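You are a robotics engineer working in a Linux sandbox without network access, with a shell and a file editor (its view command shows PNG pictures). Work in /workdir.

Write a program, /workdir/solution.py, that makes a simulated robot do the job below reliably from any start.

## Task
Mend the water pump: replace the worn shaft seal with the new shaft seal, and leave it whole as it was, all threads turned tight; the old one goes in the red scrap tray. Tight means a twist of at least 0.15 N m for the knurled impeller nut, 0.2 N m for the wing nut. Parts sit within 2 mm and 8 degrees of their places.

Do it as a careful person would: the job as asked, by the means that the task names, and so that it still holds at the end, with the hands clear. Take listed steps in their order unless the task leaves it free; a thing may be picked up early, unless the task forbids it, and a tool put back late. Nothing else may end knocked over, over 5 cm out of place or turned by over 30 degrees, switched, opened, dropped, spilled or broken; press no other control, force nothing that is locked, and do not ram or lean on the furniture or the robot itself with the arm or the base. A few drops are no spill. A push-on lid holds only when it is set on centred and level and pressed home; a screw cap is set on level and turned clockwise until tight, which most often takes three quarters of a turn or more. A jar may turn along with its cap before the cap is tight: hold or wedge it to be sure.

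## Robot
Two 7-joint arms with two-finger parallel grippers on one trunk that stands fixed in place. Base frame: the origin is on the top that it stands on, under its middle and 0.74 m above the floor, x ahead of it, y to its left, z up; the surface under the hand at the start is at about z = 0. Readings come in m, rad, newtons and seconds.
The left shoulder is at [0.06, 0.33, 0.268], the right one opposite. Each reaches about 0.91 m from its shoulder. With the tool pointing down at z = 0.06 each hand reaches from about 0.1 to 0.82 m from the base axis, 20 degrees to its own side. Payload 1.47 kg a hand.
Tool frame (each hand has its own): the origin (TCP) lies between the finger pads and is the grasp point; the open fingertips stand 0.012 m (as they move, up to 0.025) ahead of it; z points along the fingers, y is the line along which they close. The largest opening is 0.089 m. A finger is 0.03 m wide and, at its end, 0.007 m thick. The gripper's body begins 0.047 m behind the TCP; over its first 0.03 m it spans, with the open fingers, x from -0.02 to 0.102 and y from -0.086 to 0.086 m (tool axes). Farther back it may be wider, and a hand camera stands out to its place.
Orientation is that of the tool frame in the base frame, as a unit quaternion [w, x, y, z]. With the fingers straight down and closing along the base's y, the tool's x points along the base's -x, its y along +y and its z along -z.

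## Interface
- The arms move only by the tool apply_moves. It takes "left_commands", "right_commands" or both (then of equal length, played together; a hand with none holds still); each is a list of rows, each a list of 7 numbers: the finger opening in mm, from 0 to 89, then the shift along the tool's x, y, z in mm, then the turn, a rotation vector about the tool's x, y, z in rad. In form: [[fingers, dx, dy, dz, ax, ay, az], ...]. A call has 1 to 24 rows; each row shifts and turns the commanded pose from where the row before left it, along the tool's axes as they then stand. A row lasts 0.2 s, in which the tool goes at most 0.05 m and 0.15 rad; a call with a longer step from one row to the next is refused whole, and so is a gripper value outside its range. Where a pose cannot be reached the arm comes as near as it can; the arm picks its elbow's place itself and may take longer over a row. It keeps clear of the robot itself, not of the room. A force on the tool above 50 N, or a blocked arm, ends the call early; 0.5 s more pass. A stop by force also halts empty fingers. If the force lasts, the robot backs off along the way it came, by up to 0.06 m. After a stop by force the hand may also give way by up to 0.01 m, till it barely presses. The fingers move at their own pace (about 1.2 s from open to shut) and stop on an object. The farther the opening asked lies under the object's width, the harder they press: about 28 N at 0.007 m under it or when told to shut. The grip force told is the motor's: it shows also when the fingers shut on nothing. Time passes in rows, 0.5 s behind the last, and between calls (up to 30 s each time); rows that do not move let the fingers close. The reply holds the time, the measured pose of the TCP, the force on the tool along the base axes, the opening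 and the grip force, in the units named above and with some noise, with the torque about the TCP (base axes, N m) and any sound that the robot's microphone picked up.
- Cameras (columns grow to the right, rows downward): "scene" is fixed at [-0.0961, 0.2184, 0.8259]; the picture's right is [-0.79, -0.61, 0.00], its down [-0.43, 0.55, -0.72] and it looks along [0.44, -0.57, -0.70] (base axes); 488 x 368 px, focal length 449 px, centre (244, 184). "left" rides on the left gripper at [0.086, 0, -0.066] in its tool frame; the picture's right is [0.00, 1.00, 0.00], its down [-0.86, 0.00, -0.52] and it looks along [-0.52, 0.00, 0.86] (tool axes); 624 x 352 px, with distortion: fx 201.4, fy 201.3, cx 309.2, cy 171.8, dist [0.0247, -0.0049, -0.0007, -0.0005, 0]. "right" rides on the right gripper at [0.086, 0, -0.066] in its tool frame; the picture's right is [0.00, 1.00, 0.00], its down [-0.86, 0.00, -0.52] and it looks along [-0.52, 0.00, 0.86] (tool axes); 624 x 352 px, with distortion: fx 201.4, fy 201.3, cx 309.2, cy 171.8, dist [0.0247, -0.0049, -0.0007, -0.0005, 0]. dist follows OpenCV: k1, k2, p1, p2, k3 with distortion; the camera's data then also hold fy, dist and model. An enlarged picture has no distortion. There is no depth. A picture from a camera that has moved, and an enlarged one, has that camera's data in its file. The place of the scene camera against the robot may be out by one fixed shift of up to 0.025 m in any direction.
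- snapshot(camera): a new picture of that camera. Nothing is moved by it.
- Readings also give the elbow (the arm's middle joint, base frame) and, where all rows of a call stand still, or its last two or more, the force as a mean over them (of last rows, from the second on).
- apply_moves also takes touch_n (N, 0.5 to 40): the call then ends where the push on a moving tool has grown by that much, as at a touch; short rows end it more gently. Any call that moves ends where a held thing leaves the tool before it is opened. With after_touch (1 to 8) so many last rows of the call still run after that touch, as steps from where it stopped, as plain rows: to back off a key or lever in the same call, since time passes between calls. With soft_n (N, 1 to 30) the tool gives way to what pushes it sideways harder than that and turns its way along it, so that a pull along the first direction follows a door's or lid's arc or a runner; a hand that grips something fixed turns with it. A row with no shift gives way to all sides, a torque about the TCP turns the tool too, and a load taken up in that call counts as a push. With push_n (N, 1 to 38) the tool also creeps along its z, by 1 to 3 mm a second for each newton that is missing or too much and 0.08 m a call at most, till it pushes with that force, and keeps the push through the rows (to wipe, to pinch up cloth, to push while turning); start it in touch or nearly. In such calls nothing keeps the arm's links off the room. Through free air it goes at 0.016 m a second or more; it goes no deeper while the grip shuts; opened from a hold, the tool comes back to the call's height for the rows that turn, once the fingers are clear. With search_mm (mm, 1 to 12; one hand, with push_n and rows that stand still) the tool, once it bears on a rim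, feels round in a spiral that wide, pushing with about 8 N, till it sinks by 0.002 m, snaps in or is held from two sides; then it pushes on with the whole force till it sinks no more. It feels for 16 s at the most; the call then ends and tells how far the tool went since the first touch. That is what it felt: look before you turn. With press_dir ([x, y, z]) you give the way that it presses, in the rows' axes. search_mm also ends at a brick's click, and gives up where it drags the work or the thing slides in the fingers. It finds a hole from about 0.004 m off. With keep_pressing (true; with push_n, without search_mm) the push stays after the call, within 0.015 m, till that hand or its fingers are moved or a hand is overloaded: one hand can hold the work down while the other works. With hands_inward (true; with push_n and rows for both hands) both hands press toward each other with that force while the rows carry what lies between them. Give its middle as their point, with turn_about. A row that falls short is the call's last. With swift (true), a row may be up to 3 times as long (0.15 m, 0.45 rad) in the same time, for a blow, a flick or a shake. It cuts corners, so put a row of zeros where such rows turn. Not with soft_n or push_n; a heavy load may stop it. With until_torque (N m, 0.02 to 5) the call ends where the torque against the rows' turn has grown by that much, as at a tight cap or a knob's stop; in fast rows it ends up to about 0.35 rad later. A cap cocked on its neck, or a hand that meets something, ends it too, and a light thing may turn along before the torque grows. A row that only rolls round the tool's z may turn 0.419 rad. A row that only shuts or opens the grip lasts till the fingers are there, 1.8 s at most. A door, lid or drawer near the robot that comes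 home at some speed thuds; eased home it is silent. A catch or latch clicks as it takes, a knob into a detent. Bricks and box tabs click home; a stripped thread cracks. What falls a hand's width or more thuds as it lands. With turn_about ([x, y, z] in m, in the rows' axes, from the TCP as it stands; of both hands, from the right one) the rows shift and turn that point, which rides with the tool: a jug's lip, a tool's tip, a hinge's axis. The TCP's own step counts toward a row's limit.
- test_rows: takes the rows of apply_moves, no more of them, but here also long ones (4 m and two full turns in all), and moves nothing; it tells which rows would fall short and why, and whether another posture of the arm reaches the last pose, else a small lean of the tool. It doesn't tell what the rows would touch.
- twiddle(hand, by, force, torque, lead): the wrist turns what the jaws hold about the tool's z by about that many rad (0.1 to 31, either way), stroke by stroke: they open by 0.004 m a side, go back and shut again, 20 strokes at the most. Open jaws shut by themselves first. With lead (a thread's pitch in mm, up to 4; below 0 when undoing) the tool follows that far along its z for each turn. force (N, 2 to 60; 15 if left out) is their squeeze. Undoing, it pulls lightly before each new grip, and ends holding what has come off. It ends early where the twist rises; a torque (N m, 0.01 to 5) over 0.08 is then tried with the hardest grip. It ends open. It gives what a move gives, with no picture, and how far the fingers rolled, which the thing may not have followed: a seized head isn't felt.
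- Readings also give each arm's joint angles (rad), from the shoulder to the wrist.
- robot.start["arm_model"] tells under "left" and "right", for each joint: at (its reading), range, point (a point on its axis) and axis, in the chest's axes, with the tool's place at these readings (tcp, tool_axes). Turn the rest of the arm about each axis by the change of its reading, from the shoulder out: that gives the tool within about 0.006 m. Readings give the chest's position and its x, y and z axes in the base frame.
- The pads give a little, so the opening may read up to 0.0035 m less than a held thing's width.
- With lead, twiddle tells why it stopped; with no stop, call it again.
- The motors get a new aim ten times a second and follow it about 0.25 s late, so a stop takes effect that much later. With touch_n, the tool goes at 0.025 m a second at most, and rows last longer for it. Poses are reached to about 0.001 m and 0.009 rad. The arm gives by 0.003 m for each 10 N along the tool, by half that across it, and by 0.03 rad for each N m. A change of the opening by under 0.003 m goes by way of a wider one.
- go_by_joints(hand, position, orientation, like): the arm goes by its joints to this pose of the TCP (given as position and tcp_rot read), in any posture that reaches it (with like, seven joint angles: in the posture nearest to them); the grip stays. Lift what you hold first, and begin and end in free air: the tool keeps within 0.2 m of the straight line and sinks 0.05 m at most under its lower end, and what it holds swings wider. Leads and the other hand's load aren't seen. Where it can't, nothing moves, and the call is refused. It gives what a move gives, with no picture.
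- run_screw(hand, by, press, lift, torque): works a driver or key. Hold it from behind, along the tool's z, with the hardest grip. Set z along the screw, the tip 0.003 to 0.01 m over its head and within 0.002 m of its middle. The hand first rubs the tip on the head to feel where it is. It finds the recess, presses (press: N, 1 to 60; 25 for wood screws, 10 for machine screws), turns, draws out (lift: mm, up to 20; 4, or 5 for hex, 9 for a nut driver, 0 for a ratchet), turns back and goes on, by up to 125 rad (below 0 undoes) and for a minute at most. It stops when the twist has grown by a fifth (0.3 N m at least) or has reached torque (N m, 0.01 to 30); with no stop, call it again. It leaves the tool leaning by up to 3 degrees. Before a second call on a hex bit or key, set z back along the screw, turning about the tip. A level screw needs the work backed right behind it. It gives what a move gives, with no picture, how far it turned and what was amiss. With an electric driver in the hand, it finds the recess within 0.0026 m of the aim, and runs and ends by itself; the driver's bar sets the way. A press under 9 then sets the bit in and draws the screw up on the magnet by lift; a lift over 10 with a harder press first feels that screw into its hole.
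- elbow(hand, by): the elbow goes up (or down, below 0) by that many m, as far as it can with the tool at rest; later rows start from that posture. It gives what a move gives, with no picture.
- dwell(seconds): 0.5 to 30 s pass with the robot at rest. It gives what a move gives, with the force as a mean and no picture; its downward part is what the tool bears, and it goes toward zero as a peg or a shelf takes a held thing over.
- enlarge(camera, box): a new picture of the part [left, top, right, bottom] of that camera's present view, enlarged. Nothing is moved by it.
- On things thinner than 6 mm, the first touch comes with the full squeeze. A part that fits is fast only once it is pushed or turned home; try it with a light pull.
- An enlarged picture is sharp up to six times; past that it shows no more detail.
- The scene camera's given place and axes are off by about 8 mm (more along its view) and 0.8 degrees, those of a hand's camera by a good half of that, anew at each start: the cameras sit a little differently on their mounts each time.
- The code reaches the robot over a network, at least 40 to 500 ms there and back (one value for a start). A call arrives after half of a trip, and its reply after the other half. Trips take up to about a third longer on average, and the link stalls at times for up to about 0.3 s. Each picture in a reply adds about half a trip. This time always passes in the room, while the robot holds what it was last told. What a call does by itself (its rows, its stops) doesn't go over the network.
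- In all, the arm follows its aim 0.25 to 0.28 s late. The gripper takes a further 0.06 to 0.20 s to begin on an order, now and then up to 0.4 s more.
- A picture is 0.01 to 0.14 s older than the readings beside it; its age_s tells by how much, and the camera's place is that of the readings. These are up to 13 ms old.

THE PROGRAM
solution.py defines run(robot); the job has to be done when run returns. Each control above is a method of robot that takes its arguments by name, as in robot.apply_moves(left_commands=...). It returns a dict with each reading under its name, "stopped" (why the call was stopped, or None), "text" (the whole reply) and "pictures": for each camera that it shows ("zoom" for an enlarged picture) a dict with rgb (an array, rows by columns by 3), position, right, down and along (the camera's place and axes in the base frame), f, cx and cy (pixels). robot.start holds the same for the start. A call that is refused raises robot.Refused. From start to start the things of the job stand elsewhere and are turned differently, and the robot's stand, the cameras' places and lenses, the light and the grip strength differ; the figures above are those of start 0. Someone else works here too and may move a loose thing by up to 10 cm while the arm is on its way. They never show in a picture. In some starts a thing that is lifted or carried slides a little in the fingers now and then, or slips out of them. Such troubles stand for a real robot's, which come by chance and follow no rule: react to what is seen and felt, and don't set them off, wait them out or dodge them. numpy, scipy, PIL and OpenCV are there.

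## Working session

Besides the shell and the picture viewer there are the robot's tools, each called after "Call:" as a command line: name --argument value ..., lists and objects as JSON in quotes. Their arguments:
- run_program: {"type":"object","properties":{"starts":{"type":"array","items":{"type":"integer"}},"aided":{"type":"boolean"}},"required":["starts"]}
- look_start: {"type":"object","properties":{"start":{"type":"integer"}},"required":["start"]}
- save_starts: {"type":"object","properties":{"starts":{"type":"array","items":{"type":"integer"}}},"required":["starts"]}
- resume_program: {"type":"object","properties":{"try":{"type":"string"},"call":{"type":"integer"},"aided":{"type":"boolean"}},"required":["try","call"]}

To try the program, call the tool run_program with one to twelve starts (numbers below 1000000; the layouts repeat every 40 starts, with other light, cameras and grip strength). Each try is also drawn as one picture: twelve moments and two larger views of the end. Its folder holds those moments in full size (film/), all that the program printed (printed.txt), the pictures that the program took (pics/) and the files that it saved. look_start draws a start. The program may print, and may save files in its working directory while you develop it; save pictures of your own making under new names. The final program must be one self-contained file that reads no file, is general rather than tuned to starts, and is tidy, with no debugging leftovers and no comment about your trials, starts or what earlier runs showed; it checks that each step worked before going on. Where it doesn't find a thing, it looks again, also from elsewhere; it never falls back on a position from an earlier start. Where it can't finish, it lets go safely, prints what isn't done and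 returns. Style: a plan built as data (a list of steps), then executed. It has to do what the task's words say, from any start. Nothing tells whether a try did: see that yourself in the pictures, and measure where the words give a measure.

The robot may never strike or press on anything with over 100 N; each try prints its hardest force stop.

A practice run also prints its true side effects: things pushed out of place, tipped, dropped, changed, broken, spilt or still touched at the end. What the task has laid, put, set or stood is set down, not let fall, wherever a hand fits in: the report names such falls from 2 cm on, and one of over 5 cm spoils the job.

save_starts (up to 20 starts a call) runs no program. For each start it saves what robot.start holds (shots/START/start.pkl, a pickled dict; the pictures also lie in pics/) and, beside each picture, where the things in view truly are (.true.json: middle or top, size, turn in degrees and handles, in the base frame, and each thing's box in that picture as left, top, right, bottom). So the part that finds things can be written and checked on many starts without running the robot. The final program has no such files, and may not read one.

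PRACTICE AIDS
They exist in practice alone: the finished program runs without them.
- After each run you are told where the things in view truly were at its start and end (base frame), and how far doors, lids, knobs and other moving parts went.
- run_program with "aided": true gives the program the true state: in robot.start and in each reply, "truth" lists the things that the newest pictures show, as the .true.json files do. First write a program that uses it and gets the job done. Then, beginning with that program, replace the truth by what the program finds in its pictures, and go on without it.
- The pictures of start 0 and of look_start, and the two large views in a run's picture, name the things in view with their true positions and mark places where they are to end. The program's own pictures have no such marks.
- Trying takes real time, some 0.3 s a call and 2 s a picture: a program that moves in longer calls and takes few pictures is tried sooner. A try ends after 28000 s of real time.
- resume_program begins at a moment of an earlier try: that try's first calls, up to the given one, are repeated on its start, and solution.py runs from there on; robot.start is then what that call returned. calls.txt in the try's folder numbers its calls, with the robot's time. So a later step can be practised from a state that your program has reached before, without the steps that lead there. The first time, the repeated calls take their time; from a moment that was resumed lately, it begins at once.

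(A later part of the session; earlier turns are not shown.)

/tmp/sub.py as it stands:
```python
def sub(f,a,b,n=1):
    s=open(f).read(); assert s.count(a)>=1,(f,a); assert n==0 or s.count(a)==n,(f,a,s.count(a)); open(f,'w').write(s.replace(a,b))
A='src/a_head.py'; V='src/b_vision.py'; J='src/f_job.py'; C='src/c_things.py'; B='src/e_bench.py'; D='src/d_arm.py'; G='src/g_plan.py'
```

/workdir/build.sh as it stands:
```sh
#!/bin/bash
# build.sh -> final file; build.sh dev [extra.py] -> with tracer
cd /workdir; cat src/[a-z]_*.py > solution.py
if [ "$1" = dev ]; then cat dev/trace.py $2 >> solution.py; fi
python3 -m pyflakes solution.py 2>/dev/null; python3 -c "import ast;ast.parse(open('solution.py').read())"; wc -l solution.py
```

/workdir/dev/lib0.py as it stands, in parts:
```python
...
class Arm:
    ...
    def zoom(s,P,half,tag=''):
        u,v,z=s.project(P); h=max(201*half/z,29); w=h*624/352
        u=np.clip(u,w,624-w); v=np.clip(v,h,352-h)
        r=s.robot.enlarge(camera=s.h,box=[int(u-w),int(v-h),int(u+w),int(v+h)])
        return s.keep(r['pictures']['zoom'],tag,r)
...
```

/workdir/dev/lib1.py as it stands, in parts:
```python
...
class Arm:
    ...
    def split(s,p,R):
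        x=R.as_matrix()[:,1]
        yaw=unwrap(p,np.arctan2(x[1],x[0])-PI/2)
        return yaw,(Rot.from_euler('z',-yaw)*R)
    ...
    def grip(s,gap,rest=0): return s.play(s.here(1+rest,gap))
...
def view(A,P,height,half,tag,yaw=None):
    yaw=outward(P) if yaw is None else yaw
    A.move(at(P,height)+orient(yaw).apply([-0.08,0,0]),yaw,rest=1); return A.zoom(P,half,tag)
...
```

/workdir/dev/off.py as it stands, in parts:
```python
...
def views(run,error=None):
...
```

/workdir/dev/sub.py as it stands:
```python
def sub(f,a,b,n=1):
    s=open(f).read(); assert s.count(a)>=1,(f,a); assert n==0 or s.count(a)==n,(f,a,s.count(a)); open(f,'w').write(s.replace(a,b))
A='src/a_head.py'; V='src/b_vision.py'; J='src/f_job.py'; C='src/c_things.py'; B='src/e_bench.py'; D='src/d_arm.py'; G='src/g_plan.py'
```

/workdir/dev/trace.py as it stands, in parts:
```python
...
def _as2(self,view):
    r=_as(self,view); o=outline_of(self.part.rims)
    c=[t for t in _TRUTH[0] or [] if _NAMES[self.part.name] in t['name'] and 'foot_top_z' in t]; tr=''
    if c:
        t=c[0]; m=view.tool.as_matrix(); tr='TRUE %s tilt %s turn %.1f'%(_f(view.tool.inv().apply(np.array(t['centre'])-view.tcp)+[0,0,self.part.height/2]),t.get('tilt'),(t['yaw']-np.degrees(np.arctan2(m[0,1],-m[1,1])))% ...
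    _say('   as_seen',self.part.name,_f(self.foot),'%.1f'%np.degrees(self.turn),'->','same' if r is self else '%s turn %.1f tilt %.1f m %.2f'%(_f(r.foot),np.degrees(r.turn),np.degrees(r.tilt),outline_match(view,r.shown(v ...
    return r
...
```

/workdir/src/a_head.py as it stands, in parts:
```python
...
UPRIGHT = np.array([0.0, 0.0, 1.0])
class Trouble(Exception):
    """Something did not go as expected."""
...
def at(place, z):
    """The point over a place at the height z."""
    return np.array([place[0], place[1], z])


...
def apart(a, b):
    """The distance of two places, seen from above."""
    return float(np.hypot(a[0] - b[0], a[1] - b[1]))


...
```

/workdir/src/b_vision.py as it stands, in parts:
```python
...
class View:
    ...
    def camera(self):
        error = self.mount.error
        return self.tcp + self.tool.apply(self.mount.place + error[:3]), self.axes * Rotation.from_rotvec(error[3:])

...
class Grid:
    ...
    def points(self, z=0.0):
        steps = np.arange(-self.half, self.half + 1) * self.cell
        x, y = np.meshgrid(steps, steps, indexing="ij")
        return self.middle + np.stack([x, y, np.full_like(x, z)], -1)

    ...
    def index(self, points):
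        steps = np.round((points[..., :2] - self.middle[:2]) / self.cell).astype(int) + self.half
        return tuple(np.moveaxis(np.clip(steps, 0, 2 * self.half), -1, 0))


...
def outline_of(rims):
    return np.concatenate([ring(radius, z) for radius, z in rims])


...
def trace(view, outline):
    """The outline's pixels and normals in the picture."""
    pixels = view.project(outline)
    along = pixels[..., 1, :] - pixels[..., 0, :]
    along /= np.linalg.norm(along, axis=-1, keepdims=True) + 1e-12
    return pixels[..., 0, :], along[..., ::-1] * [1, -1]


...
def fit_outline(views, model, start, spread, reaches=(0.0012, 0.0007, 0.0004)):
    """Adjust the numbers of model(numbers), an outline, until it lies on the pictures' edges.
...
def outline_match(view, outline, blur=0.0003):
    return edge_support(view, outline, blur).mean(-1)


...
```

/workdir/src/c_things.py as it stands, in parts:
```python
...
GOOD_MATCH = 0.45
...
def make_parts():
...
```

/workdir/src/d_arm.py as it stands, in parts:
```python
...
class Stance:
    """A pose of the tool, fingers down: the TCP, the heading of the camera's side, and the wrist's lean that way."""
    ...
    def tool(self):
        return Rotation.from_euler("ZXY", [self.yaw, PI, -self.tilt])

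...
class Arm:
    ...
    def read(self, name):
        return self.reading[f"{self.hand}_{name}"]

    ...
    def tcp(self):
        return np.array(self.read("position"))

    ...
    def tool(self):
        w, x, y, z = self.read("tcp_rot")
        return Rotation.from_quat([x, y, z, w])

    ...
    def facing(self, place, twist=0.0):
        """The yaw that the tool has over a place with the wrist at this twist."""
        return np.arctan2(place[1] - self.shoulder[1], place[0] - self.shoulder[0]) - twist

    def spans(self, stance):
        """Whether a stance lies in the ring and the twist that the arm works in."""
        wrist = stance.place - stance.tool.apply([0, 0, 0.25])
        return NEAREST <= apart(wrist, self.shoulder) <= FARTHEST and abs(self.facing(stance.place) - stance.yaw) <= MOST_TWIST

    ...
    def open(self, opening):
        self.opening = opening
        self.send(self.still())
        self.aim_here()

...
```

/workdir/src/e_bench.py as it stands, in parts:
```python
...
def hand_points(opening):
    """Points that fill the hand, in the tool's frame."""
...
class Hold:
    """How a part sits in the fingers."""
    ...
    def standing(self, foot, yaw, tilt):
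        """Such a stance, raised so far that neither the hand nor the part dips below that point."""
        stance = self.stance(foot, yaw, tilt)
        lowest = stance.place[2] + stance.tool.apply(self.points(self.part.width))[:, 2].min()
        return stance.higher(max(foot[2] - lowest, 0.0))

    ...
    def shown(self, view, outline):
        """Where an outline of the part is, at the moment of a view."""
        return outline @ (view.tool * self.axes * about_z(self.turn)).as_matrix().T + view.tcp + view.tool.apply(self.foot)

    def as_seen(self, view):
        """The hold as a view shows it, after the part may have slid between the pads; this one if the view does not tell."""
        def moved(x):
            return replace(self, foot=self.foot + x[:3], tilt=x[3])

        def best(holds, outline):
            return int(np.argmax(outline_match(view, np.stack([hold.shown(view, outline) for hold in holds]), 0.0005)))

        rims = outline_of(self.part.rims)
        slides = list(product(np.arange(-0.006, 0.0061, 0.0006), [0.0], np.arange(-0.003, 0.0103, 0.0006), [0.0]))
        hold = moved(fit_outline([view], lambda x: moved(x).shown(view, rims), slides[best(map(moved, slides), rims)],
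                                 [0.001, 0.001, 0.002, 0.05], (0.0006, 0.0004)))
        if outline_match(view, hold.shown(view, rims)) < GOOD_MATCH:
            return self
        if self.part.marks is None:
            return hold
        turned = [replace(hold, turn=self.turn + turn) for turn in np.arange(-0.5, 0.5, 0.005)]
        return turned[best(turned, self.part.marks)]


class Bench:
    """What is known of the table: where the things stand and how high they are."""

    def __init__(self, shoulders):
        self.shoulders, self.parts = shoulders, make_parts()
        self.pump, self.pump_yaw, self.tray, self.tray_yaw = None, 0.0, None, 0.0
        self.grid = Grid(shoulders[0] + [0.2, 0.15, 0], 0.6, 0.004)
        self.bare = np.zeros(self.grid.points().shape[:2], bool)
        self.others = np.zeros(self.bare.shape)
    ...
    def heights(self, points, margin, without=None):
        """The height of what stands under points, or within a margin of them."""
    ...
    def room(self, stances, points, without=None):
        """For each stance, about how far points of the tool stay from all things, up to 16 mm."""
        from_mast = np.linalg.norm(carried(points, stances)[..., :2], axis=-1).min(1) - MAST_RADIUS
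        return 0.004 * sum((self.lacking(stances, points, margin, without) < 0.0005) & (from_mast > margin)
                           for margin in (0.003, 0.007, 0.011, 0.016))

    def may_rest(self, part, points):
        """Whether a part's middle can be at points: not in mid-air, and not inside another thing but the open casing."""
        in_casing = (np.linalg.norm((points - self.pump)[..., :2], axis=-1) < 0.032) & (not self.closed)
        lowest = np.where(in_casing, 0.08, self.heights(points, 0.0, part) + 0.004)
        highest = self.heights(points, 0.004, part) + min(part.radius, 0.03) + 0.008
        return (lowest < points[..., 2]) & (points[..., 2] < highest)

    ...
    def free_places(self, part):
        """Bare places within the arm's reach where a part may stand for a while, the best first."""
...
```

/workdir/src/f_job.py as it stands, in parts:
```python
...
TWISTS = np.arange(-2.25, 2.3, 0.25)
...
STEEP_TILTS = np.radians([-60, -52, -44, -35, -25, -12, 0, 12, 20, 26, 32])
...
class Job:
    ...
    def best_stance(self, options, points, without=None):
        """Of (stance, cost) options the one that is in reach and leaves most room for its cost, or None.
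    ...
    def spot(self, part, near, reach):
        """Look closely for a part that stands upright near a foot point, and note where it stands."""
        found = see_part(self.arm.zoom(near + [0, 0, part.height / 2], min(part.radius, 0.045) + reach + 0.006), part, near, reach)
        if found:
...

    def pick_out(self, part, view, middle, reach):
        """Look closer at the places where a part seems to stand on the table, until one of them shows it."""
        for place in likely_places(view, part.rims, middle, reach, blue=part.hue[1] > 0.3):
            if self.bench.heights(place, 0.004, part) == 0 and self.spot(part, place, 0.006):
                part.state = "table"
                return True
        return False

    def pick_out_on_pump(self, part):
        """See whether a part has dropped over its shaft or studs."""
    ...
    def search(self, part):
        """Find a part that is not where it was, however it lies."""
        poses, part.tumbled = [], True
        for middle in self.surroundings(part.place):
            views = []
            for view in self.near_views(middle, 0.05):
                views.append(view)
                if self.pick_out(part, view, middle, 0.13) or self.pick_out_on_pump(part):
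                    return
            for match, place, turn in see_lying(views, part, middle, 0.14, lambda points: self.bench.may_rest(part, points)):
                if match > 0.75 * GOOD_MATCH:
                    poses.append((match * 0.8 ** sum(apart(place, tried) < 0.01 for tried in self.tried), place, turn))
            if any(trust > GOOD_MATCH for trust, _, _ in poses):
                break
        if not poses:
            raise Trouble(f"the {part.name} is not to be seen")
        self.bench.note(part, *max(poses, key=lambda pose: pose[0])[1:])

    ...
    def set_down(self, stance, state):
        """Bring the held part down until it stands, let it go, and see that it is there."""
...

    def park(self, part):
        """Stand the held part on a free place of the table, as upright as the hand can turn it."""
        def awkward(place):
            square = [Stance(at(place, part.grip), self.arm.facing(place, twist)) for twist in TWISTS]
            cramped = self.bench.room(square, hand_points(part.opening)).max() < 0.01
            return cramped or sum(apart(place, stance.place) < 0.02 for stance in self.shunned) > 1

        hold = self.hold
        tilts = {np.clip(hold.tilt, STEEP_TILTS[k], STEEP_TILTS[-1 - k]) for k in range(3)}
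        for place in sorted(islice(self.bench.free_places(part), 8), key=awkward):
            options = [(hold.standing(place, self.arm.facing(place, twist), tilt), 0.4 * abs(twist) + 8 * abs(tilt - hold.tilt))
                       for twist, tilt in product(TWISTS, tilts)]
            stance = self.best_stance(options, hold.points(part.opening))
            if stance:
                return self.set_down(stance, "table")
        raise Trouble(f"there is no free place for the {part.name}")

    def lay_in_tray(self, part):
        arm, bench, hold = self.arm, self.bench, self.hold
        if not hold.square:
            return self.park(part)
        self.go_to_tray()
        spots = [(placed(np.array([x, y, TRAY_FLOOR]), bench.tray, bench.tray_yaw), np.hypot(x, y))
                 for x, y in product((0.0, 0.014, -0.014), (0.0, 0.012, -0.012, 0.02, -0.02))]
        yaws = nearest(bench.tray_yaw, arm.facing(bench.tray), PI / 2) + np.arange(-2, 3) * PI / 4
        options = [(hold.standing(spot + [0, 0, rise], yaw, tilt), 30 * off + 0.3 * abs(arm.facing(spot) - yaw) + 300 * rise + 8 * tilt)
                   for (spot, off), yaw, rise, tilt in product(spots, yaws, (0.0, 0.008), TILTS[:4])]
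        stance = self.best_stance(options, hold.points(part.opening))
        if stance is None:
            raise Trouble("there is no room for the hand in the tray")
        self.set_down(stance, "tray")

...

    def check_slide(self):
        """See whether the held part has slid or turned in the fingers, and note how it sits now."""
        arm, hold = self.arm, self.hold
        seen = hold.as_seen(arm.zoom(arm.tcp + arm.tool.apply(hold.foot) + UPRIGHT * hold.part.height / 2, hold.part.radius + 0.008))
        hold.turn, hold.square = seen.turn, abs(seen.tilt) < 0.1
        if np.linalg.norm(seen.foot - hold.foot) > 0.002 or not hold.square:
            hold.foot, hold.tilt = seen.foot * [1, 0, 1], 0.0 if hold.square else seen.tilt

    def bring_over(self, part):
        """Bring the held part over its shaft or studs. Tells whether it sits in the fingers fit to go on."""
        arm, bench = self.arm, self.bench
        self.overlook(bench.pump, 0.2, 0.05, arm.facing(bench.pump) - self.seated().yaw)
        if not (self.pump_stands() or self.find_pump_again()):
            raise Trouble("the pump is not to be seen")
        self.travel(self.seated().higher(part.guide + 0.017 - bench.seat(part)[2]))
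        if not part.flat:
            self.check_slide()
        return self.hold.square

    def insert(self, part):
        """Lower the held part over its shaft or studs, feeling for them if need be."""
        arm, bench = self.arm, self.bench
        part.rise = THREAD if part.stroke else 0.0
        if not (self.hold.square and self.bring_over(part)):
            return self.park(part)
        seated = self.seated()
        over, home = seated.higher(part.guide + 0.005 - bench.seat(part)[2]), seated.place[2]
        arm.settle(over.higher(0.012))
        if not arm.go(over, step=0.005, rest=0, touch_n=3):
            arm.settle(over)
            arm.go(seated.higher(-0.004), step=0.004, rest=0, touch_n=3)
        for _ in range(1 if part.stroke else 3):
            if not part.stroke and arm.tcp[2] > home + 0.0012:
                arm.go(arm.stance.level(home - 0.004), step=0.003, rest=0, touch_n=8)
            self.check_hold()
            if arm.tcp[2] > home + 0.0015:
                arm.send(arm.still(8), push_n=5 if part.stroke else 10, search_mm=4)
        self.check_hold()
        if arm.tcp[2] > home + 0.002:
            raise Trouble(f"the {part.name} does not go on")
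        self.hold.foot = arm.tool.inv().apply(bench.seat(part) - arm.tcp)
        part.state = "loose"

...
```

```bash
cd /workdir && short(){ sed -E 's/stopped in row ([0-9]+) : the force on the tool changed by as much as was asked/TOUCH\1/; s/the right tool went since the first touch://; s/ J3 [-0-9.]+ J7 [-0-9.]+//; s/^ *([0-9]+)\.[0-9] +/\1 /' | cut -c1-${1:-190}; }; declare -f short > dev/short.sh; n=$(grep -n "does not go on" runs/026_start1/log.txt | head -1 | cut -d: -f1); sed -n "$((n-22)),$((n+48))p" runs/026_start1/log.txt | grep -v "> travel" | short
```

```text
946 #448 apply 1  p [242.6, 107.6, 55.0] y82 l0.1 F [0.8, 0.5, -1.5] T 0.0 w42.8 g0 
948 #449 apply 5 touch=6 p [241.0, 107.7, 33.4] y82 l0.1 F [0.5, -0.1, 0.1] T 0.01 w42.8 g0 
950 #450 apply 2  p [244.7, 107.9, 36.1] y81 l0.4 F [-0.1, 0.0, 0.2] T 0.01 w3.4 g25 
950 < hold [0.1, -0.0, 36.1] gap 3.4
950 > lift second wing nut 0.045
953 #451 apply 11 touch=14 p [242.9, 108.4, 81.6] y81 l0.4 F [0.5, -0.5, 0.3] T 0.0 w3.4 g25 
953 > insert second wing nut
953 > bring_over second wing nut
955 #452 apply 3  p [242.7, 107.6, 201.0] y81 l0.4 F [-0.4, 0.4, 0.0] T -0.02 w3.4 g25 
957 #453 apply 8  p [245.4, -96.3, 197.8] y138 l0.6 F [0.3, 0.8, -0.1] T -0.03 w3.4 g25 
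957 > pump_stands
957 < pump_stands True
959 #455 apply 2  p [202.1, -131.6, 199.4] y144 l0.2 F [-0.4, 0.5, 0.7] T 0.03 w3.4 g26 
960 #456 apply 2  p [203.7, -132.8, 171.0] y144 l0.2 F [-0.8, 0.3, -0.6] T 0.03 w3.4 g26 
960 < bring_over True
961 #457 apply 1  p [203.4, -131.2, 171.9] y144 l0.2 F [-0.1, 0.3, 0.1] T -0.04 w3.4 g25 
962 #458 apply 3 touch=3 p [201.3, -131.7, 159.3] y144 l0.2 F [-0.1, 0.2, -0.2] T 0.0 w3.4 g25 
963 #459 apply 1  p [203.7, -130.8, 160.6] y144 l0.4 F [-1.3, 1.0, -0.1] T -0.02 w3.4 g25 
965 #460 apply 4 touch=3 p [203.8, -132.3, 154.9] y144 l0.4 F [-0.4, 1.0, 1.2] T -0.02 w3.4 g25 TOUCH4
970 #461 apply 8 push_=5 searc=4 p [203.6, -132.6, 154.8] y144 l0.8 F [-0.3, 0.4, -0.1] T 0.03 w3.4 g26  [-0.0002, -0.0003, 0.0] | stopped in row 8 : it sank and bears again, or is held from
970 !! TROUBLE the second wing nut does not go on
970 > recover
970 #462 apply 1  p [203.6, -132.6, 154.8] y144 l0.7 F [-0.9, -0.1, 1.3] T -0.01 w3.4 g26 
972 #463 apply 8 touch=9 p [203.7, -132.3, 155.2] y144 l0.1 F [0.5, 1.0, 0.4] T 0.01 w3.4 g26 TOUCH2
973 #464 apply 1  p [203.7, -132.3, 155.1] y144 l0.1 F [0.4, 0.8, 0.4] T 0.01 w42.9 g0 
975 #465 apply 4  p [205.2, -133.9, 199.4] y144 l0.1 F [0.3, -0.3, 0.0] T 0.02 w42.9 g0 
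975 > follow second wing nut dict
975 > search second wing nut
979 #466 apply 13  p [192.4, -148.4, 268.3] y54 l0.2 F [-0.3, 0.3, -1.2] T -0.02 w42.9 g0 
979 > pick_out second wing nut View [203.7, -132.3, 0.0] 0.130
979 < spot second wing nut near [183.7, -159.5, 0.0] True [182.9, -159.3, 0.0] yaw 144.5 TRUE [203.0, -132.0, 126.0] foot 116 yaw -76.0 tilt 0 tint -0.01 match [0.32 0.7 ] pic 53
979 < pick_out True
979 < search table [182.9, -159.3, 0.0] axis [8.5, -0.6, 1000.0] rise 0.006
979 > pick_up second wing nut
979 !! TROUBLE there is no room to take the second wing nut
979 > recover
981 #469 apply 1  p [192.5, -148.4, 268.2] y54 l0.2 F [-0.5, 0.3, 0.3] T 0.01 w42.9 g0 
982 #470 apply 1  p [192.4, -148.4, 268.2] y54 l0.2 F [-0.3, -0.3, -0.3] T -0.03 w52.9 g0 
982 > follow second wing nut dict
982 > search second wing nut
984 #471 apply 3  p [170.5, -175.9, 271.1] y54 l0.0 F [-0.4, 0.4, -0.2] T 0.0 w52.9 g0 
984 > pick_out second wing nut View [182.9, -159.3, 0.0] 0.130
984 < pick_out False
984 > pick_out_on_pump second wing nut
984 < spot second wing nut near [203.1, -131.9, 116.0] True [202.7, -132.3, 116.0] yaw 143.9 TRUE [203.0, -132.0, 126.0] foot 116 yaw -76.0 tilt 0 tint -0.02 match [0.79 0.99] pic 55
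984 < pick_out_on_pump True
984 < search loose [202.7, -132.3, 116.0] axis [8.5, -0.6, 1000.0] rise 0.006
984 > secure second wing nut
984 > grip_on_pump second wing nut -1.571
984 > see_on_pump second wing nut -1.571 0.003
988 #474 apply 13  p [201.6, -131.9, 184.0] y144 l0.3 F [0.7, 0.3, -0.3] T 0.01 w42.9 g0 
988 < spot second wing nut near [203.1, -131.9, 116.0] True [202.7, -132.1, 116.0] yaw 144.4 TRUE [203.0, -132.0, 126.0] foot 116 yaw -76.0 tilt 0 tint -0.02 match [0.72 0.71] pic 56
988 < see_on_pump True
988 > close_on second wing nut S([203.1, -131.9, 151.5] y144 t0)
990 #476 apply 2  p [201.6, -131.9, 171.2] y145 l0.1 F [0.2, -0.4, -0.1] T 0.03 w42.9 g0 
991 #477 apply 1  p [204.2, -132.1, 172.4] y144 l0.0 F [0.4, -0.2, 0.2] T 0.02 w42.9 g0 
992 #478 apply 5 touch=6 p [204.5, -132.5, 153.3] y144 l0.1 F [-1.1, -0.7, 0.1] T 0.01 w42.9 g0 
994 #479 apply 2  p [202.8, -131.2, 150.9] y145 l0.0 F [-0.3, -1.5, 0.3] T -0.03 w3.1 g26 
994 < hold [-0.6, -0.0, 34.9] gap 3.1
994 < grip_on_pump True
994 > screw_down second wing nut
994 > start_thread second wing nut
1000 #480 apply 24 push_=4 p [203.3, -132.1, 150.5] y-35 l0.3 F [-4.2, -2.2, 3.9] T 0.02 w3.1 g25 
1000 > comes_off second wing nut
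1002 #481 apply 7 push_=4 p [203.3, -132.2, 150.6] y-35 l0.4 F [-1.3, 3.3, -4.7] T -0.01 w3.1 g25 
1002 < comes_off False
```

```bash
cd /workdir && . dev/short.sh; n=$(grep -n "does not go on" runs/026_start20/log.txt | head -1 | cut -d: -f1); sed -n "$((n-12)),$((n+22))p" runs/026_start20/log.txt | grep -v "> travel" | short 250; echo ....; n=$(grep -n "did not get" runs/026_start20/log.txt | head -1 | cut -d: -f1); sed -n "$((n-32)),$((n+30))p" runs/026_start20/log.txt | grep -v "> travel" | grep -v " #[0-9]* apply [0-9]*  p" | short
```

```text
937 #468 apply 3  p [279.7, -178.2, 202.5] y36 l0.3 F [-0.1, 0.2, -0.9] T -0.01 w3.0 g26 
939 #469 apply 8  p [252.8, -373.0, 200.5] y74 l0.3 F [-0.1, 0.3, 0.4] T -0.02 w3.0 g25 
939 > pump_stands
939 < pump_stands True
941 #471 apply 2  p [252.5, -384.8, 172.3] y75 l0.3 F [-0.7, 0.0, -0.1] T 0.01 w3.0 g26 
941 < bring_over True
941 #472 apply 1  p [252.7, -381.3, 171.5] y75 l0.4 F [-0.3, 0.5, 1.0] T 0.01 w3.0 g26 
943 #473 apply 3 touch=3 p [252.7, -381.6, 157.7] y75 l0.3 F [-0.1, 0.1, -0.6] T -0.01 w3.0 g25 
944 #474 apply 1  p [252.5, -380.4, 159.6] y75 l0.3 F [-0.5, -0.1, 0.1] T -0.03 w3.0 g25 
945 #475 apply 4 touch=3 p [252.8, -380.5, 157.0] y75 l0.3 F [-0.3, -0.8, 0.7] T 0.02 w3.0 g25 TOUCH3
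950 #476 apply 8 push_=5 searc=4 p [252.1, -381.6, 154.7] y75 l0.1 F [-0.1, -0.6, 1.9] T 0.02 w3.0 g24  [-0.0007, -0.0011, -0.0024] | stopped in row 8 : it sank and bears again, or is held from two sides; 
950 !! TROUBLE the second wing nut does not go on
950 > recover
951 #477 apply 1  p [252.1, -381.6, 154.7] y75 l0.1 F [-1.1, -0.8, 0.3] T 0.02 w3.0 g25 
952 #478 apply 8 touch=9 p [251.8, -381.6, 154.7] y75 l0.2 F [-1.0, -0.5, 0.2] T -0.02 w3.0 g26 TOUCH2
954 #479 apply 1  p [251.8, -381.6, 154.7] y75 l0.2 F [-0.1, -0.7, -0.5] T -0.01 w42.7 g0 
955 #480 apply 4  p [252.7, -381.6, 198.8] y75 l0.2 F [-0.7, -0.4, -0.3] T 0.02 w42.7 g0 
955 > follow second wing nut dict
955 > search second wing nut
957 #481 apply 6  p [237.5, -393.9, 268.4] y37 l0.2 F [0.0, -0.5, -0.7] T 0.0 w42.7 g0 
957 > pick_out second wing nut View [251.8, -381.6, 0.0] 0.130
957 < spot second wing nut near [223.8, -404.0, 0.0] True [222.2, -402.7, 0.0] yaw 54.6 TRUE [252.0, -383.0, 126.0] foot 116 yaw 35.0 tilt 0 tint -0.09 match [0.26 0.72] pic 59
957 < pick_out True
957 < search table [222.2, -402.7, 0.0] axis [-2.5, 1.3, 1000.0] rise 0.006
957 > pick_up second wing nut
957 < best_stance S([216.5, -410.8, 39.5] y-125 t24)
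963 #484 apply 23  p [217.6, -410.4, 269.0] y-126 l23.7 F [-0.6, 0.2, 0.5] T 0.02 w42.7 g0 
967 #485 apply 7  p [216.2, -409.5, 83.7] y-126 l24.2 F [-1.0, -0.6, 0.3] T -0.01 w42.7 g0 
967 < spot second wing nut near [222.2, -402.7, 0.0] False [222.2, -402.7, 0.0] yaw 54.6 TRUE [252.0, -383.0, 126.0] foot 116 yaw 35.0 tilt 0  pic 60
967 > search second wing nut
969 #487 apply 4  p [217.4, -410.6, 269.8] y-126 l23.9 F [0.7, -0.4, 0.1] T -0.01 w42.7 g0 
....
760 > check_slide
760 as_seen cover [-1.0, 0.0, 45.9] -1.1 -> [-0.9, 0.0, 46.8] turn -0.9 tilt 0.2 m 0.67 TRUE [-0.0, -0.5, 46.2] tilt 0 turn -0.9 pic 47
760 < bring_over True
762 #374 apply 3 touch=3 p [253.9, -319.5, 170.8] y1 l0.2 F [-0.2, -0.7, -3.4] T 0.02 w40.0 g28 
765 #376 apply 9 touch=3 p [253.2, -320.5, 157.5] y1 l0.2 F [-0.8, 0.3, -3.7] T 0.0 w40.0 g28 TOUCH5
767 #377 apply 7 touch=8 p [253.0, -320.6, 142.0] y1 l0.1 F [-1.3, 0.4, -2.3] T -0.01 w40.0 g28 TOUCH7
767 > secure cover
769 #378 apply 6 push_=14 p [253.1, -320.6, 142.0] y1 l0.1 F [-6.6, 0.6, 9.0] T -0.16 w40.0 g28 
769 > let_go loose [252.8, -320.1, 96.0]
772 > see_on_pump cover 0.034 0.002
773 < spot cover near [252.8, -320.1, 96.0] True [252.5, -320.7, 96.0] yaw -0.7 TRUE [253.0, -321.0, 116.0] foot 96 yaw -90.0 tilt 0 tint 0.62 match [0.94 0.84 0.73] pic 48
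773 < see_on_pump True
773 > follow first wing nut dict
773 > pick_up first wing nut
773 < best_stance S([333.4, -169.4, 35.5] y30 t0)
777 < spot first wing nut near [333.4, -169.4, 0.0] True [333.3, -169.4, 0.0] yaw 30.9 TRUE [334.0, -169.0, 10.0] foot 0 yaw -9.0 tilt 0 tint -0.13 match [0.76 0.88] pic 49
777 > close_on first wing nut S([333.3, -169.4, 35.5] y31 t0)
780 #388 apply 5 touch=6 p [331.0, -170.0, 37.3] y31 l0.4 F [0.5, -0.8, -0.4] T -0.02 w42.8 g0 
782 !! TROUBLE the fingers did not get the first wing nut
782 > recover
786 > follow first wing nut dict
786 > pick_up first wing nut
786 < best_stance S([333.3, -169.4, 35.5] y31 t0)
787 < spot first wing nut near [333.3, -169.4, 0.0] False [333.3, -169.4, 0.0] yaw 30.9 TRUE [280.0, -178.0, 10.0] foot 0 yaw -4.0 tilt 0  pic 50
787 > search first wing nut
789 > pick_out first wing nut View [333.3, -169.4, 0.0] 0.130
789 < spot first wing nut near [350.1, -117.4, 0.0] True [350.3, -117.3, 0.0] yaw 34.8 TRUE [351.0, -117.0, 10.0] foot 0 yaw -5.0 tilt 0 tint -0.02 match [0.83 0.99] pic 52
789 < pick_out True
789 < search table [350.3, -117.3, 0.0] axis [-2.8, -4.9, 1000.0] rise 0.006
789 > pick_up first wing nut
789 < best_stance S([350.3, -117.3, 35.5] y35 t0)
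792 < spot first wing nut near [350.3, -117.3, 0.0] True [350.5, -117.3, 0.0] yaw 35.4 TRUE [351.0, -117.0, 10.0] foot 0 yaw -5.0 tilt 0 tint -0.13 match [0.8  0.92] pic 53
792 > close_on first wing nut S([350.5, -117.3, 35.5] y35 t0)
796 #402 apply 5 touch=6 p [351.0, -117.4, 36.7] y35 l0.3 F [0.4, -0.3, 0.7] T -0.02 w42.9 g0 
798 < hold [0.1, -0.0, 35.2] gap 3.3
798 > lift first wing nut 0.045
801 #404 apply 11 touch=14 p [351.6, -117.9, 80.3] y35 l0.3 F [-0.2, 1.0, 1.1] T 0.01 w3.3 g26 
```

```bash
cd /workdir && . dev/short.sh; n=$(grep -n "left the tool" runs/026_start18/log.txt | head -1 | cut -d: -f1); sed -n "$((n-8)),\$p" runs/026_start18/log.txt | grep -E "TROUBLE|< spot|poses|< search|close_on|< hold|set_down|> follow|> lift_off|> pick_up|let_go" | head -90 | short 175
```

```text
257 > set_down S([200.0, 3.8, 35.5] y96 t0) table
262 !! TROUBLE stopped in row 3 (right hand): the held thing left the tool; the commanded pose is now the measured one
265 > follow second wing nut dict
267 < spot second wing nut near [97.8, 5.9, 0.0] False [199.4, 3.5, 0.0] yaw 95.6 TRUE [97.0, 0.0, 7.0] foot -10 yaw 162.0 tilt 90  pic 17
270 < spot second wing nut near [99.4, 5.9, 0.0] False [199.4, 3.5, 0.0] yaw 95.6 TRUE [97.0, 0.0, 7.0] foot -10 yaw 162.0 tilt 90  pic 19
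270 < spot second wing nut near [107.4, -6.9, 0.0] False [199.4, 3.5, 0.0] yaw 95.6 TRUE [97.0, 0.0, 7.0] foot -10 yaw 162.0 tilt 90  pic 20
276 < spot second wing nut near [98.6, 5.9, 0.0] False [199.4, 3.5, 0.0] yaw 95.6 TRUE [97.0, 0.0, 7.0] foot -10 yaw 162.0 tilt 90  pic 22
276 < spot second wing nut near [105.8, -10.1, 0.0] False [199.4, 3.5, 0.0] yaw 95.6 TRUE [97.0, 0.0, 7.0] foot -10 yaw 162.0 tilt 90  pic 23
276 poses [('0.63', '[96.7, 0.1, 9.1]', 86), ('0.35', '[278.4, 27.6, 25.2]', 8), ('0.18', '[287.5, 41.2, 5.0]', 92)] TRUE [281.0, 25.0, 10.0] foot 0 yaw -147.0 tilt 0 pic 23
276 < search fallen [99.6, 9.7, 6.9] axis [-292.4, -954.1, 65.6] rise 0.000
276 > pick_up_fallen second wing nut
312 > close_on second wing nut S([99.6, -4.4, 26.9] y-17 t12)
317 < hold [-0.0, -0.0, 21.6] gap 20.0
319 > set_down S([199.5, 8.3, 27.1] y96 t12) table
322 !! TROUBLE stopped in row 6 (right hand): the held thing left the tool; the commanded pose is now the measured one
325 > follow second wing nut dict
328 < spot second wing nut near [109.7, -39.7, 0.0] False [124.9, 1.9, 0.0] yaw 193.3 TRUE [103.0, -54.0, 6.0] foot -15 yaw 54.0 tilt 115  pic 25
328 < spot second wing nut near [104.1, -54.9, 0.0] False [124.9, 1.9, 0.0] yaw 193.3 TRUE [103.0, -54.0, 6.0] foot -15 yaw 54.0 tilt 115  pic 26
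332 < spot second wing nut near [104.9, -57.3, 0.0] False [124.9, 1.9, 0.0] yaw 193.3 TRUE [103.0, -54.0, 6.0] foot -15 yaw 54.0 tilt 115  pic 28
332 < spot second wing nut near [110.5, -40.5, 0.0] False [124.9, 1.9, 0.0] yaw 193.3 TRUE [103.0, -54.0, 6.0] foot -15 yaw 54.0 tilt 115  pic 29
338 < spot second wing nut near [111.3, -42.9, 0.0] False [124.9, 1.9, 0.0] yaw 193.3 TRUE [103.0, -54.0, 6.0] foot -15 yaw 54.0 tilt 115  pic 31
338 < spot second wing nut near [88.9, -54.1, 0.0] False [124.9, 1.9, 0.0] yaw 193.3 TRUE [103.0, -54.0, 6.0] foot -15 yaw 54.0 tilt 115  pic 32
338 poses [('0.59', '[102.8, -53.3, 7.3]', 118), ('0.30', '[205.2, -104.5, 45.5]', 112), ('0.25', '[24.5, 42.1, 9.6]', 150)] TRUE [103.0, -54.0, 6.0] foot -15 yaw 54.0 tilt 11
338 < search fallen [108.1, -60.3, 11.1] axis [-525.8, 704.0, -477.3] rise 0.000
338 > pick_up_fallen second wing nut
374 > close_on second wing nut S([103.8, -48.8, 29.0] y37 t32)
379 < hold [8.2, 0.0, 18.9] gap 9.6
382 > set_down S([173.0, -5.3, 40.3] y71 t32) table
391 > let_go table [171.9, -7.4, 0.0]
394 < spot second wing nut near [171.9, -7.4, 0.0] False [171.9, -7.4, 0.0] yaw 251.4 TRUE [164.0, -5.0, 6.0] foot -15 yaw 90.0 tilt 115  pic 33
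398 < spot second wing nut near [167.9, -5.8, 0.0] False [171.9, -7.4, 0.0] yaw 251.4 TRUE [164.0, -5.0, 6.0] foot -15 yaw 90.0 tilt 115  pic 35
401 < spot second wing nut near [172.7, -8.2, 0.0] False [171.9, -7.4, 0.0] yaw 251.4 TRUE [164.0, -5.0, 6.0] foot -15 yaw 90.0 tilt 115  pic 37
401 < spot second wing nut near [159.9, -13.8, 0.0] False [171.9, -7.4, 0.0] yaw 251.4 TRUE [164.0, -5.0, 6.0] foot -15 yaw 90.0 tilt 115  pic 38
407 < spot second wing nut near [165.5, 8.6, 0.0] False [171.9, -7.4, 0.0] yaw 251.4 TRUE [164.0, -5.0, 6.0] foot -15 yaw 90.0 tilt 115  pic 40
407 < spot second wing nut near [168.7, -5.8, 0.0] False [171.9, -7.4, 0.0] yaw 251.4 TRUE [164.0, -5.0, 6.0] foot -15 yaw 90.0 tilt 115  pic 41
407 poses [('0.57', '[163.8, -4.6, 7.0]', 111), ('0.37', '[277.2, 26.8, 24.6]', 7), ('0.21', '[55.9, 1.4, 17.7]', 134)] TRUE [164.0, -5.0, 6.0] foot -15 yaw 90.0 tilt 115 pic 
407 < search fallen [172.5, -7.7, 9.8] axis [-877.5, 305.0, -370.2] rise 0.000
407 > pick_up_fallen second wing nut
440 > close_on second wing nut S([160.7, -3.5, 24.3] y161 t0)
445 < hold [-12.1, -0.0, 15.4] gap 32.8
447 > set_down S([166.7, -3.2, 31.1] y-44 t-60) table
462 > let_go table [172.0, -7.6, 0.0]
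465 < spot second wing nut near [172.0, -7.6, 0.0] False [172.0, -7.6, 0.0] yaw 46.9 TRUE [186.0, -24.0, 6.0] foot -15 yaw -123.0 tilt 115  pic 42
471 < spot second wing nut near [182.4, -24.4, 0.0] False [172.0, -7.6, 0.0] yaw 46.9 TRUE [186.0, -24.0, 6.0] foot -15 yaw -123.0 tilt 115  pic 44
471 < spot second wing nut near [41.6, -24.4, 0.0] False [172.0, -7.6, 0.0] yaw 46.9 TRUE [186.0, -24.0, 6.0] foot -15 yaw -123.0 tilt 115  pic 45
474 < spot second wing nut near [182.4, -22.8, 0.0] False [172.0, -7.6, 0.0] yaw 46.9 TRUE [186.0, -24.0, 6.0] foot -15 yaw -123.0 tilt 115  pic 47
474 < spot second wing nut near [196.8, -19.6, 0.0] False [172.0, -7.6, 0.0] yaw 46.9 TRUE [186.0, -24.0, 6.0] foot -15 yaw -123.0 tilt 115  pic 48
480 < spot second wing nut near [182.4, -24.4, 0.0] False [172.0, -7.6, 0.0] yaw 46.9 TRUE [186.0, -24.0, 6.0] foot -15 yaw -123.0 tilt 115  pic 50
480 < spot second wing nut near [192.8, -16.4, 0.0] False [172.0, -7.6, 0.0] yaw 46.9 TRUE [186.0, -24.0, 6.0] foot -15 yaw -123.0 tilt 115  pic 51
480 poses [('0.60', '[185.2, -24.3, 4.8]', 112), ('0.34', '[277.3, 26.7, 25.1]', 0), ('0.21', '[57.5, 3.4, 21.5]', 131)] TRUE [186.0, -24.0, 6.0] foot -15 yaw -123.0 tilt 115 
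480 < search fallen [179.8, -16.8, 10.6] axis [536.4, -754.2, -378.7] rise 0.000
480 > pick_up_fallen second wing nut
506 > close_on second wing nut S([187.0, -27.0, 25.0] y125 t0)
511 < hold [13.1, -0.0, 14.6] gap 33.0
514 > set_down S([170.9, -11.4, 35.6] y71 t32) table
525 > let_go table [171.9, -8.3, 0.0]
528 < spot second wing nut near [171.9, -8.3, 0.0] False [171.9, -8.3, 0.0] yaw -15.9 TRUE [165.0, -26.0, 6.0] foot -15 yaw -177.0 tilt 115  pic 52
532 < spot second wing nut near [155.1, -24.3, 0.0] False [171.9, -8.3, 0.0] yaw -15.9 TRUE [165.0, -26.0, 6.0] foot -15 yaw -177.0 tilt 115  pic 54
532 < spot second wing nut near [166.3, -25.9, 0.0] False [171.9, -8.3, 0.0] yaw -15.9 TRUE [165.0, -26.0, 6.0] foot -15 yaw -177.0 tilt 115  pic 55
536 < spot second wing nut near [165.5, -25.1, 0.0] False [171.9, -8.3, 0.0] yaw -15.9 TRUE [165.0, -26.0, 6.0] foot -15 yaw -177.0 tilt 115  pic 57
541 < spot second wing nut near [165.5, -24.3, 0.0] False [171.9, -8.3, 0.0] yaw -15.9 TRUE [165.0, -26.0, 6.0] foot -15 yaw -177.0 tilt 115  pic 59
541 < spot second wing nut near [152.7, -24.3, 0.0] False [171.9, -8.3, 0.0] yaw -15.9 TRUE [165.0, -26.0, 6.0] foot -15 yaw -177.0 tilt 115  pic 60
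541 poses [('0.60', '[165.2, -26.1, 7.8]', 111), ('0.38', '[277.4, 27.0, 24.1]', 3), ('0.21', '[56.8, -0.9, 20.3]', 131)] TRUE [165.0, -26.0, 6.0] foot -15 yaw -177.0 tilt 115
541 < search fallen [167.8, -17.1, 9.8] axis [-259.3, -894.2, -364.8] rise 0.000
541 > pick_up_fallen second wing nut
575 > close_on second wing nut S([164.4, -28.8, 26.9] y74 t-12)
580 < hold [7.9, -0.0, 19.8] gap 32.9
583 > set_down S([173.2, -4.6, 36.3] y71 t32) table
593 > let_go table [171.6, -7.7, 0.0]
595 < spot second wing nut near [171.6, -7.7, 0.0] False [171.6, -7.7, 0.0] yaw -19.5 TRUE [164.0, -26.0, 6.0] foot -15 yaw 174.0 tilt 115  pic 61
595 !! TROUBLE the second wing nut does not get to its place
599 > follow second wing nut dict
602 < spot second wing nut near [154.8, -22.1, 0.0] False [171.6, -7.7, 0.0] yaw -19.5 TRUE [164.0, -26.0, 6.0] foot -15 yaw 174.0 tilt 115  pic 63
602 < spot second wing nut near [168.4, -18.1, 0.0] False [171.6, -7.7, 0.0] yaw -19.5 TRUE [164.0, -26.0, 6.0] foot -15 yaw 174.0 tilt 115  pic 64
606 < spot second wing nut near [152.4, -22.9, 0.0] False [171.6, -7.7, 0.0] yaw -19.5 TRUE [164.0, -26.0, 6.0] foot -15 yaw 174.0 tilt 115  pic 66
606 < spot second wing nut near [173.2, -36.5, 0.0] False [171.6, -7.7, 0.0] yaw -19.5 TRUE [164.0, -26.0, 6.0] foot -15 yaw 174.0 tilt 115  pic 67
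611 < spot second wing nut near [165.2, -24.5, 0.0] False [171.6, -7.7, 0.0] yaw -19.5 TRUE [164.0, -26.0, 6.0] foot -15 yaw 174.0 tilt 115  pic 69
611 < spot second wing nut near [150.8, -24.5, 0.0] False [171.6, -7.7, 0.0] yaw -19.5 TRUE [164.0, -26.0, 6.0] foot -15 yaw 174.0 tilt 115  pic 70
611 poses [('0.62', '[163.5, -26.2, 6.8]', 109), ('0.34', '[277.1, 26.8, 25.1]', 3), ('0.21', '[56.9, 1.3, 19.9]', 130)] TRUE [164.0, -26.0, 6.0] foot -15 yaw 174.0 tilt 115 p
611 < search fallen [167.6, -17.7, 9.5] axis [-408.8, -851.6, -328.1] rise 0.000
611 > pick_up_fallen second wing nut
639 > close_on second wing nut S([161.9, -29.6, 29.7] y64 t-25)
644 < hold [3.2, -0.0, 24.4] gap 32.3
646 > set_down S([170.3, 1.9, 35.4] y99 t32) table
649 !! TROUBLE stopped in row 3 (right hand): the held thing left the tool; the commanded pose is now the measured one
653 > follow second wing nut dict
654 < spot second wing nut near [180.7, -21.4, 0.0] True [180.2, -21.3, 0.0] yaw -20.3 TRUE [180.0, -21.0, 10.0] foot 0 yaw 119.0 tilt 0 tint -0.06 match [0.81 0.99] pic 72
654 < search table [180.2, -21.3, 0.0] axis [-408.8, -851.6, -328.1] rise 0.000
654 > follow cover dict
654 > lift_off cover
```

```bash
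cd /workdir && cat > /tmp/e.py <<'E'
exec(open('dev/sub.py').read())
s=open(B).read(); a=s.index('    def as_seen'); b=s.index('class Bench')
s=s[:a]+'''    def as_seen(self, view):
        """The hold as a view shows it, after the part may have sagged, tipped or turned; this one if the view does not tell.

        A single view tells the distance badly, so that is fitted and then left aside.
        """
        def moved(farther, aside, sag, tilt):
            return replace(self, foot=self.foot + farther * ray / np.linalg.norm(ray) + [0, aside, sag], tilt=tilt)

        def best(holds, outline):
            return np.argmax(outline_match(view, np.stack([hold.shown(view, outline) for hold in holds]), 0.0005))

        part, rims = self.part, outline_of(self.part.rims)
        ray = self.foot - [0, 0, part.height] - view.mount.place
        guesses = list(product(np.arange(-0.002, 0.0085, 0.001), [0.0], np.arange(-0.004, 0.014, 0.0006), [0.0]))
        x = fit_outline([view], lambda x: moved(*x).shown(view, rims), guesses[best([moved(*x) for x in guesses], rims)],
                        [0.002, 0.001, 0.002, 0.05], (0.0006, 0.0004))
        if outline_match(view, moved(*x).shown(view, rims)) < GOOD_MATCH:
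            return self
        seen = replace(self, foot=self.foot + [0, 0, x[2] if abs(x[2]) > 0.0015 else 0.0])
        if part.marks is not None:
            turns = self.turn + np.arange(-0.5, 0.5, 0.005)
            seen.turn = turns[best([replace(moved(*x), turn=turn) for turn in turns], part.marks)]
        return seen if abs(x[3]) < 0.1 else replace(seen, tilt=x[3], square=False)


'''+s[b:]
open(B,'w').write(s)
sub(B,'''    def may_rest(''','''    def hidden(self, point, camera, without):
        """Whether a known thing stands on a point, or between it and a camera."""
        ray = np.linspace(point, camera, 100)
        return (self.heights(ray, 0.004, without) > ray[:, 2]).any()

    def may_rest(''')
sub(J,"            if self.bench.heights(place, 0.004, part) == 0 and self.spot(part, place, 0.006):","            if not self.bench.hidden(place, view.camera()[0], part) and self.spot(part, place, 0.006):")
sub(J,"if self.pick_out(part, view, middle, 0.13) or self.pick_out_on_pump(part):","if self.pick_out_on_pump(part) or self.pick_out(part, view, middle, 0.13):")
s=open(J).read(); a=s.index('    def check_slide'); b=s.index('    def bring_over')
s=s[:a]+s[b:]
a=s.index('    def park('); b=s.index('    def lay_in_tray')
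s=s[:a]+'''    def park(self, part):
        """Stand the held part on a free place, as upright as the hand can turn it, and if possible with room for the next grip."""
        arm, bench, hold = self.arm, self.bench, self.hold
        tilts = {np.clip(hold.tilt, STEEP_TILTS[k], STEEP_TILTS[-1 - k]) for k in range(3)}
        topples = min(abs(tilt - hold.tilt) for tilt in tilts) > 0.5
        next_tilt = STEEP_TILTS[0 if hold.tilt > 0 else -1] if topples else 0.0
        places = sorted(islice(bench.free_places(part), 24 if topples else 10),
                        key=lambda place: sum(apart(place, stance.place) < 0.02 for stance in self.shunned) > 1)
        for choosy, place in product((True, False), places):
            grips = [Stance(at(place, part.grip), arm.facing(place, twist), next_tilt) for twist in TWISTS]
            yaws = [grip.yaw for grip, room in zip(grips, bench.room(grips, hand_points(part.opening)))
                    if not choosy or (room > 0.01 and arm.spans(grip))]
            options = [(hold.standing(place, yaw, tilt), 0.4 * abs(arm.facing(place) - yaw) + 8 * abs(tilt - hold.tilt))
                       for yaw, tilt in product(yaws, tilts)]
            stance = self.best_stance(options, hold.points(part.opening))
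            if stance:
                return self.set_down(stance, "table")
        raise Trouble(f"there is no free place for the {part.name}")

'''+s[b:]
open(J,'w').write(s)
sub(J,'''        if not part.flat:
            self.check_slide()
''','''        if not part.flat:
            middle = arm.tcp + arm.tool.apply(self.hold.foot) + UPRIGHT * part.height / 2
            self.hold = self.hold.as_seen(arm.zoom(middle, part.radius + 0.008))
''')
sub(J,"        if arm.tcp[2] > home + 0.002:\n","        if arm.tcp[2] > home + (0.007 if part.stroke else 0.002):\n")
sub('dev/trace.py',"outline_match(view,r.shown(view,o)))","0)")
E
python3 /tmp/e.py && ./build.sh dev && cat > dev/t31.py <<'E'
exec(open('/workdir/dev/off.py').read())
import re
P=make_parts()
for d in sorted(glob.glob('/workdir/runs/026_start*')):
    M,V=views(d.split('/')[-1])
    for l in open(d+'/log.txt'):
        m=re.search(r'as_seen (.*?) (\[.*?\]) (\S+) -> .*TRUE (\[.*?\]) tilt (\S+) turn (\S+) pic (\d+)',l)
        if m:
            h=Hold(P[m[1]],np.array(eval(m[2]))/1000,np.radians(float(m[3]))); t0=time.time(); r=h.as_seen(V[int(m[7])])
            print(m[1][:5],'z %.1f>%.1f true %.1f'%(h.foot[2]*1e3,r.foot[2]*1e3,eval(m[4])[2]),'same' if r is h else '',r.square,'%.1f/%s'%(np.degrees(r.turn),m[6]) if m[1]=='cover' else '','%.1fs'%(time.time()-t0))
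E
python3 dev/t31.py | sort -s -k1,1 | paste - - | cut -c1-150
```

```text
1787 solution.py
cover z 46.4>46.4 true 46.0  True 0.4/0.4 0.3s	cover z 46.4>46.4 true 46.5  True -0.0/-0.6 0.3s
cover z 45.6>56.1 true 54.9  True -4.4/-4.1 0.3s	cover z 46.0>46.0 true 46.1  True 0.2/0.2 0.3s
cover z 46.2>46.2 true 45.3  True -0.8/-0.9 0.3s	cover z 45.9>45.9 true 46.2  True -1.1/-0.9 0.3s
cover z 45.9>45.9 true 46.1  True 0.1/0.1 0.3s	cover z 45.9>45.9 true 45.6  True 0.4/0.5 0.3s
cover z 46.3>46.3 true 46.7  True 0.0/-0.3 0.4s	cover z 45.7>48.5 true 48.7  True -1.2/-1.3 0.3s
cover z 46.4>46.4 true 46.8  True -27.1/-28.1 0.3s	cover z 46.5>46.5 true 46.6  True 0.1/0.3 0.3s
impel z 32.8>32.8 true 32.3  True  0.1s	impel z 33.6>33.6 true 33.6  True  0.1s
impel z 33.9>33.9 true 33.7  True  0.1s	impel z 33.4>35.1 true 35.0  True  0.1s
impel z 32.9>32.9 true 32.8  True  0.1s	impel z 33.9>33.9 true 33.6  True  0.1s
impel z 33.3>33.3 true 33.6  True  0.2s	impel z 32.5>32.5 true 32.4  True  0.1s
impel z 33.4>33.4 true 33.4  True  0.1s	impel z 33.3>33.3 true 34.2  True  0.2s
impel z 33.0>33.0 true 32.5  True  0.2s	impel z 32.8>32.8 true 32.3  True  0.1s
knurl z 28.9>28.9 true 29.3  True  0.1s	knurl z 28.0>28.0 true 29.2  True  0.1s
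knurl z 28.7>28.7 true 30.8  True  0.1s	knurl z 28.4>28.4 true 27.7  True  0.2s
knurl z 27.8>27.8 true 27.6  True  0.1s	knurl z 27.8>27.8 true 27.6  True  0.1s
knurl z 27.1>27.1 true 27.2  True  0.1s	knurl z 27.4>27.4 true 26.8  True  0.2s
knurl z 28.0>28.0 true 28.0  True  0.1s	knurl z 27.9>27.9 true 28.0  True  0.1s
knurl z 28.2>28.2 true 28.2  True  0.1s	knurl z 27.2>27.2 true 27.3  True  0.1s
knurl z 28.5>28.5 true 28.2  True  0.2s	knurl z 28.1>28.1 true 28.2  True  0.1s
knurl z 28.3>28.3 true 28.7  True  0.2s	knurl z 28.2>28.2 true 28.4  True  0.2s
knurl z 28.6>28.6 true 28.5  True  0.2s	knurl z 27.5>27.5 true 27.4  True  0.2s
knurl z 28.3>28.3 true 28.4  True  0.1s	knurl z 28.3>28.3 true 28.3  True  0.1s
knurl z 28.6>28.6 true 28.7  True  0.1s	knurl z 27.8>27.8 true 27.8  True  0.2s
knurl z 28.4>28.4 true 28.1  True  0.1s	new s z 27.3>27.3 true 27.7  True  0.2s
new s z 27.5>27.5 true 28.4  True  0.1s	new s z 27.3>27.3 true 26.9  True  0.1s
new s z 27.2>27.2 true 27.1  True  0.1s	new s z 27.0>27.0 true 26.3  True  0.1s
new s z 27.8>27.8 true 27.3  True  0.1s	new s z 26.8>26.8 true 26.3  True  0.1s
new s z 27.5>27.5 true 26.8  True  0.1s	new s z 27.5>27.5 true 27.5  True  0.2s
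new s z 27.3>27.3 true 27.1  True  0.1s	new s z 28.0>28.0 true 27.8  True  0.2s
new s z 27.3>27.3 true 27.4  True  0.1s	
```

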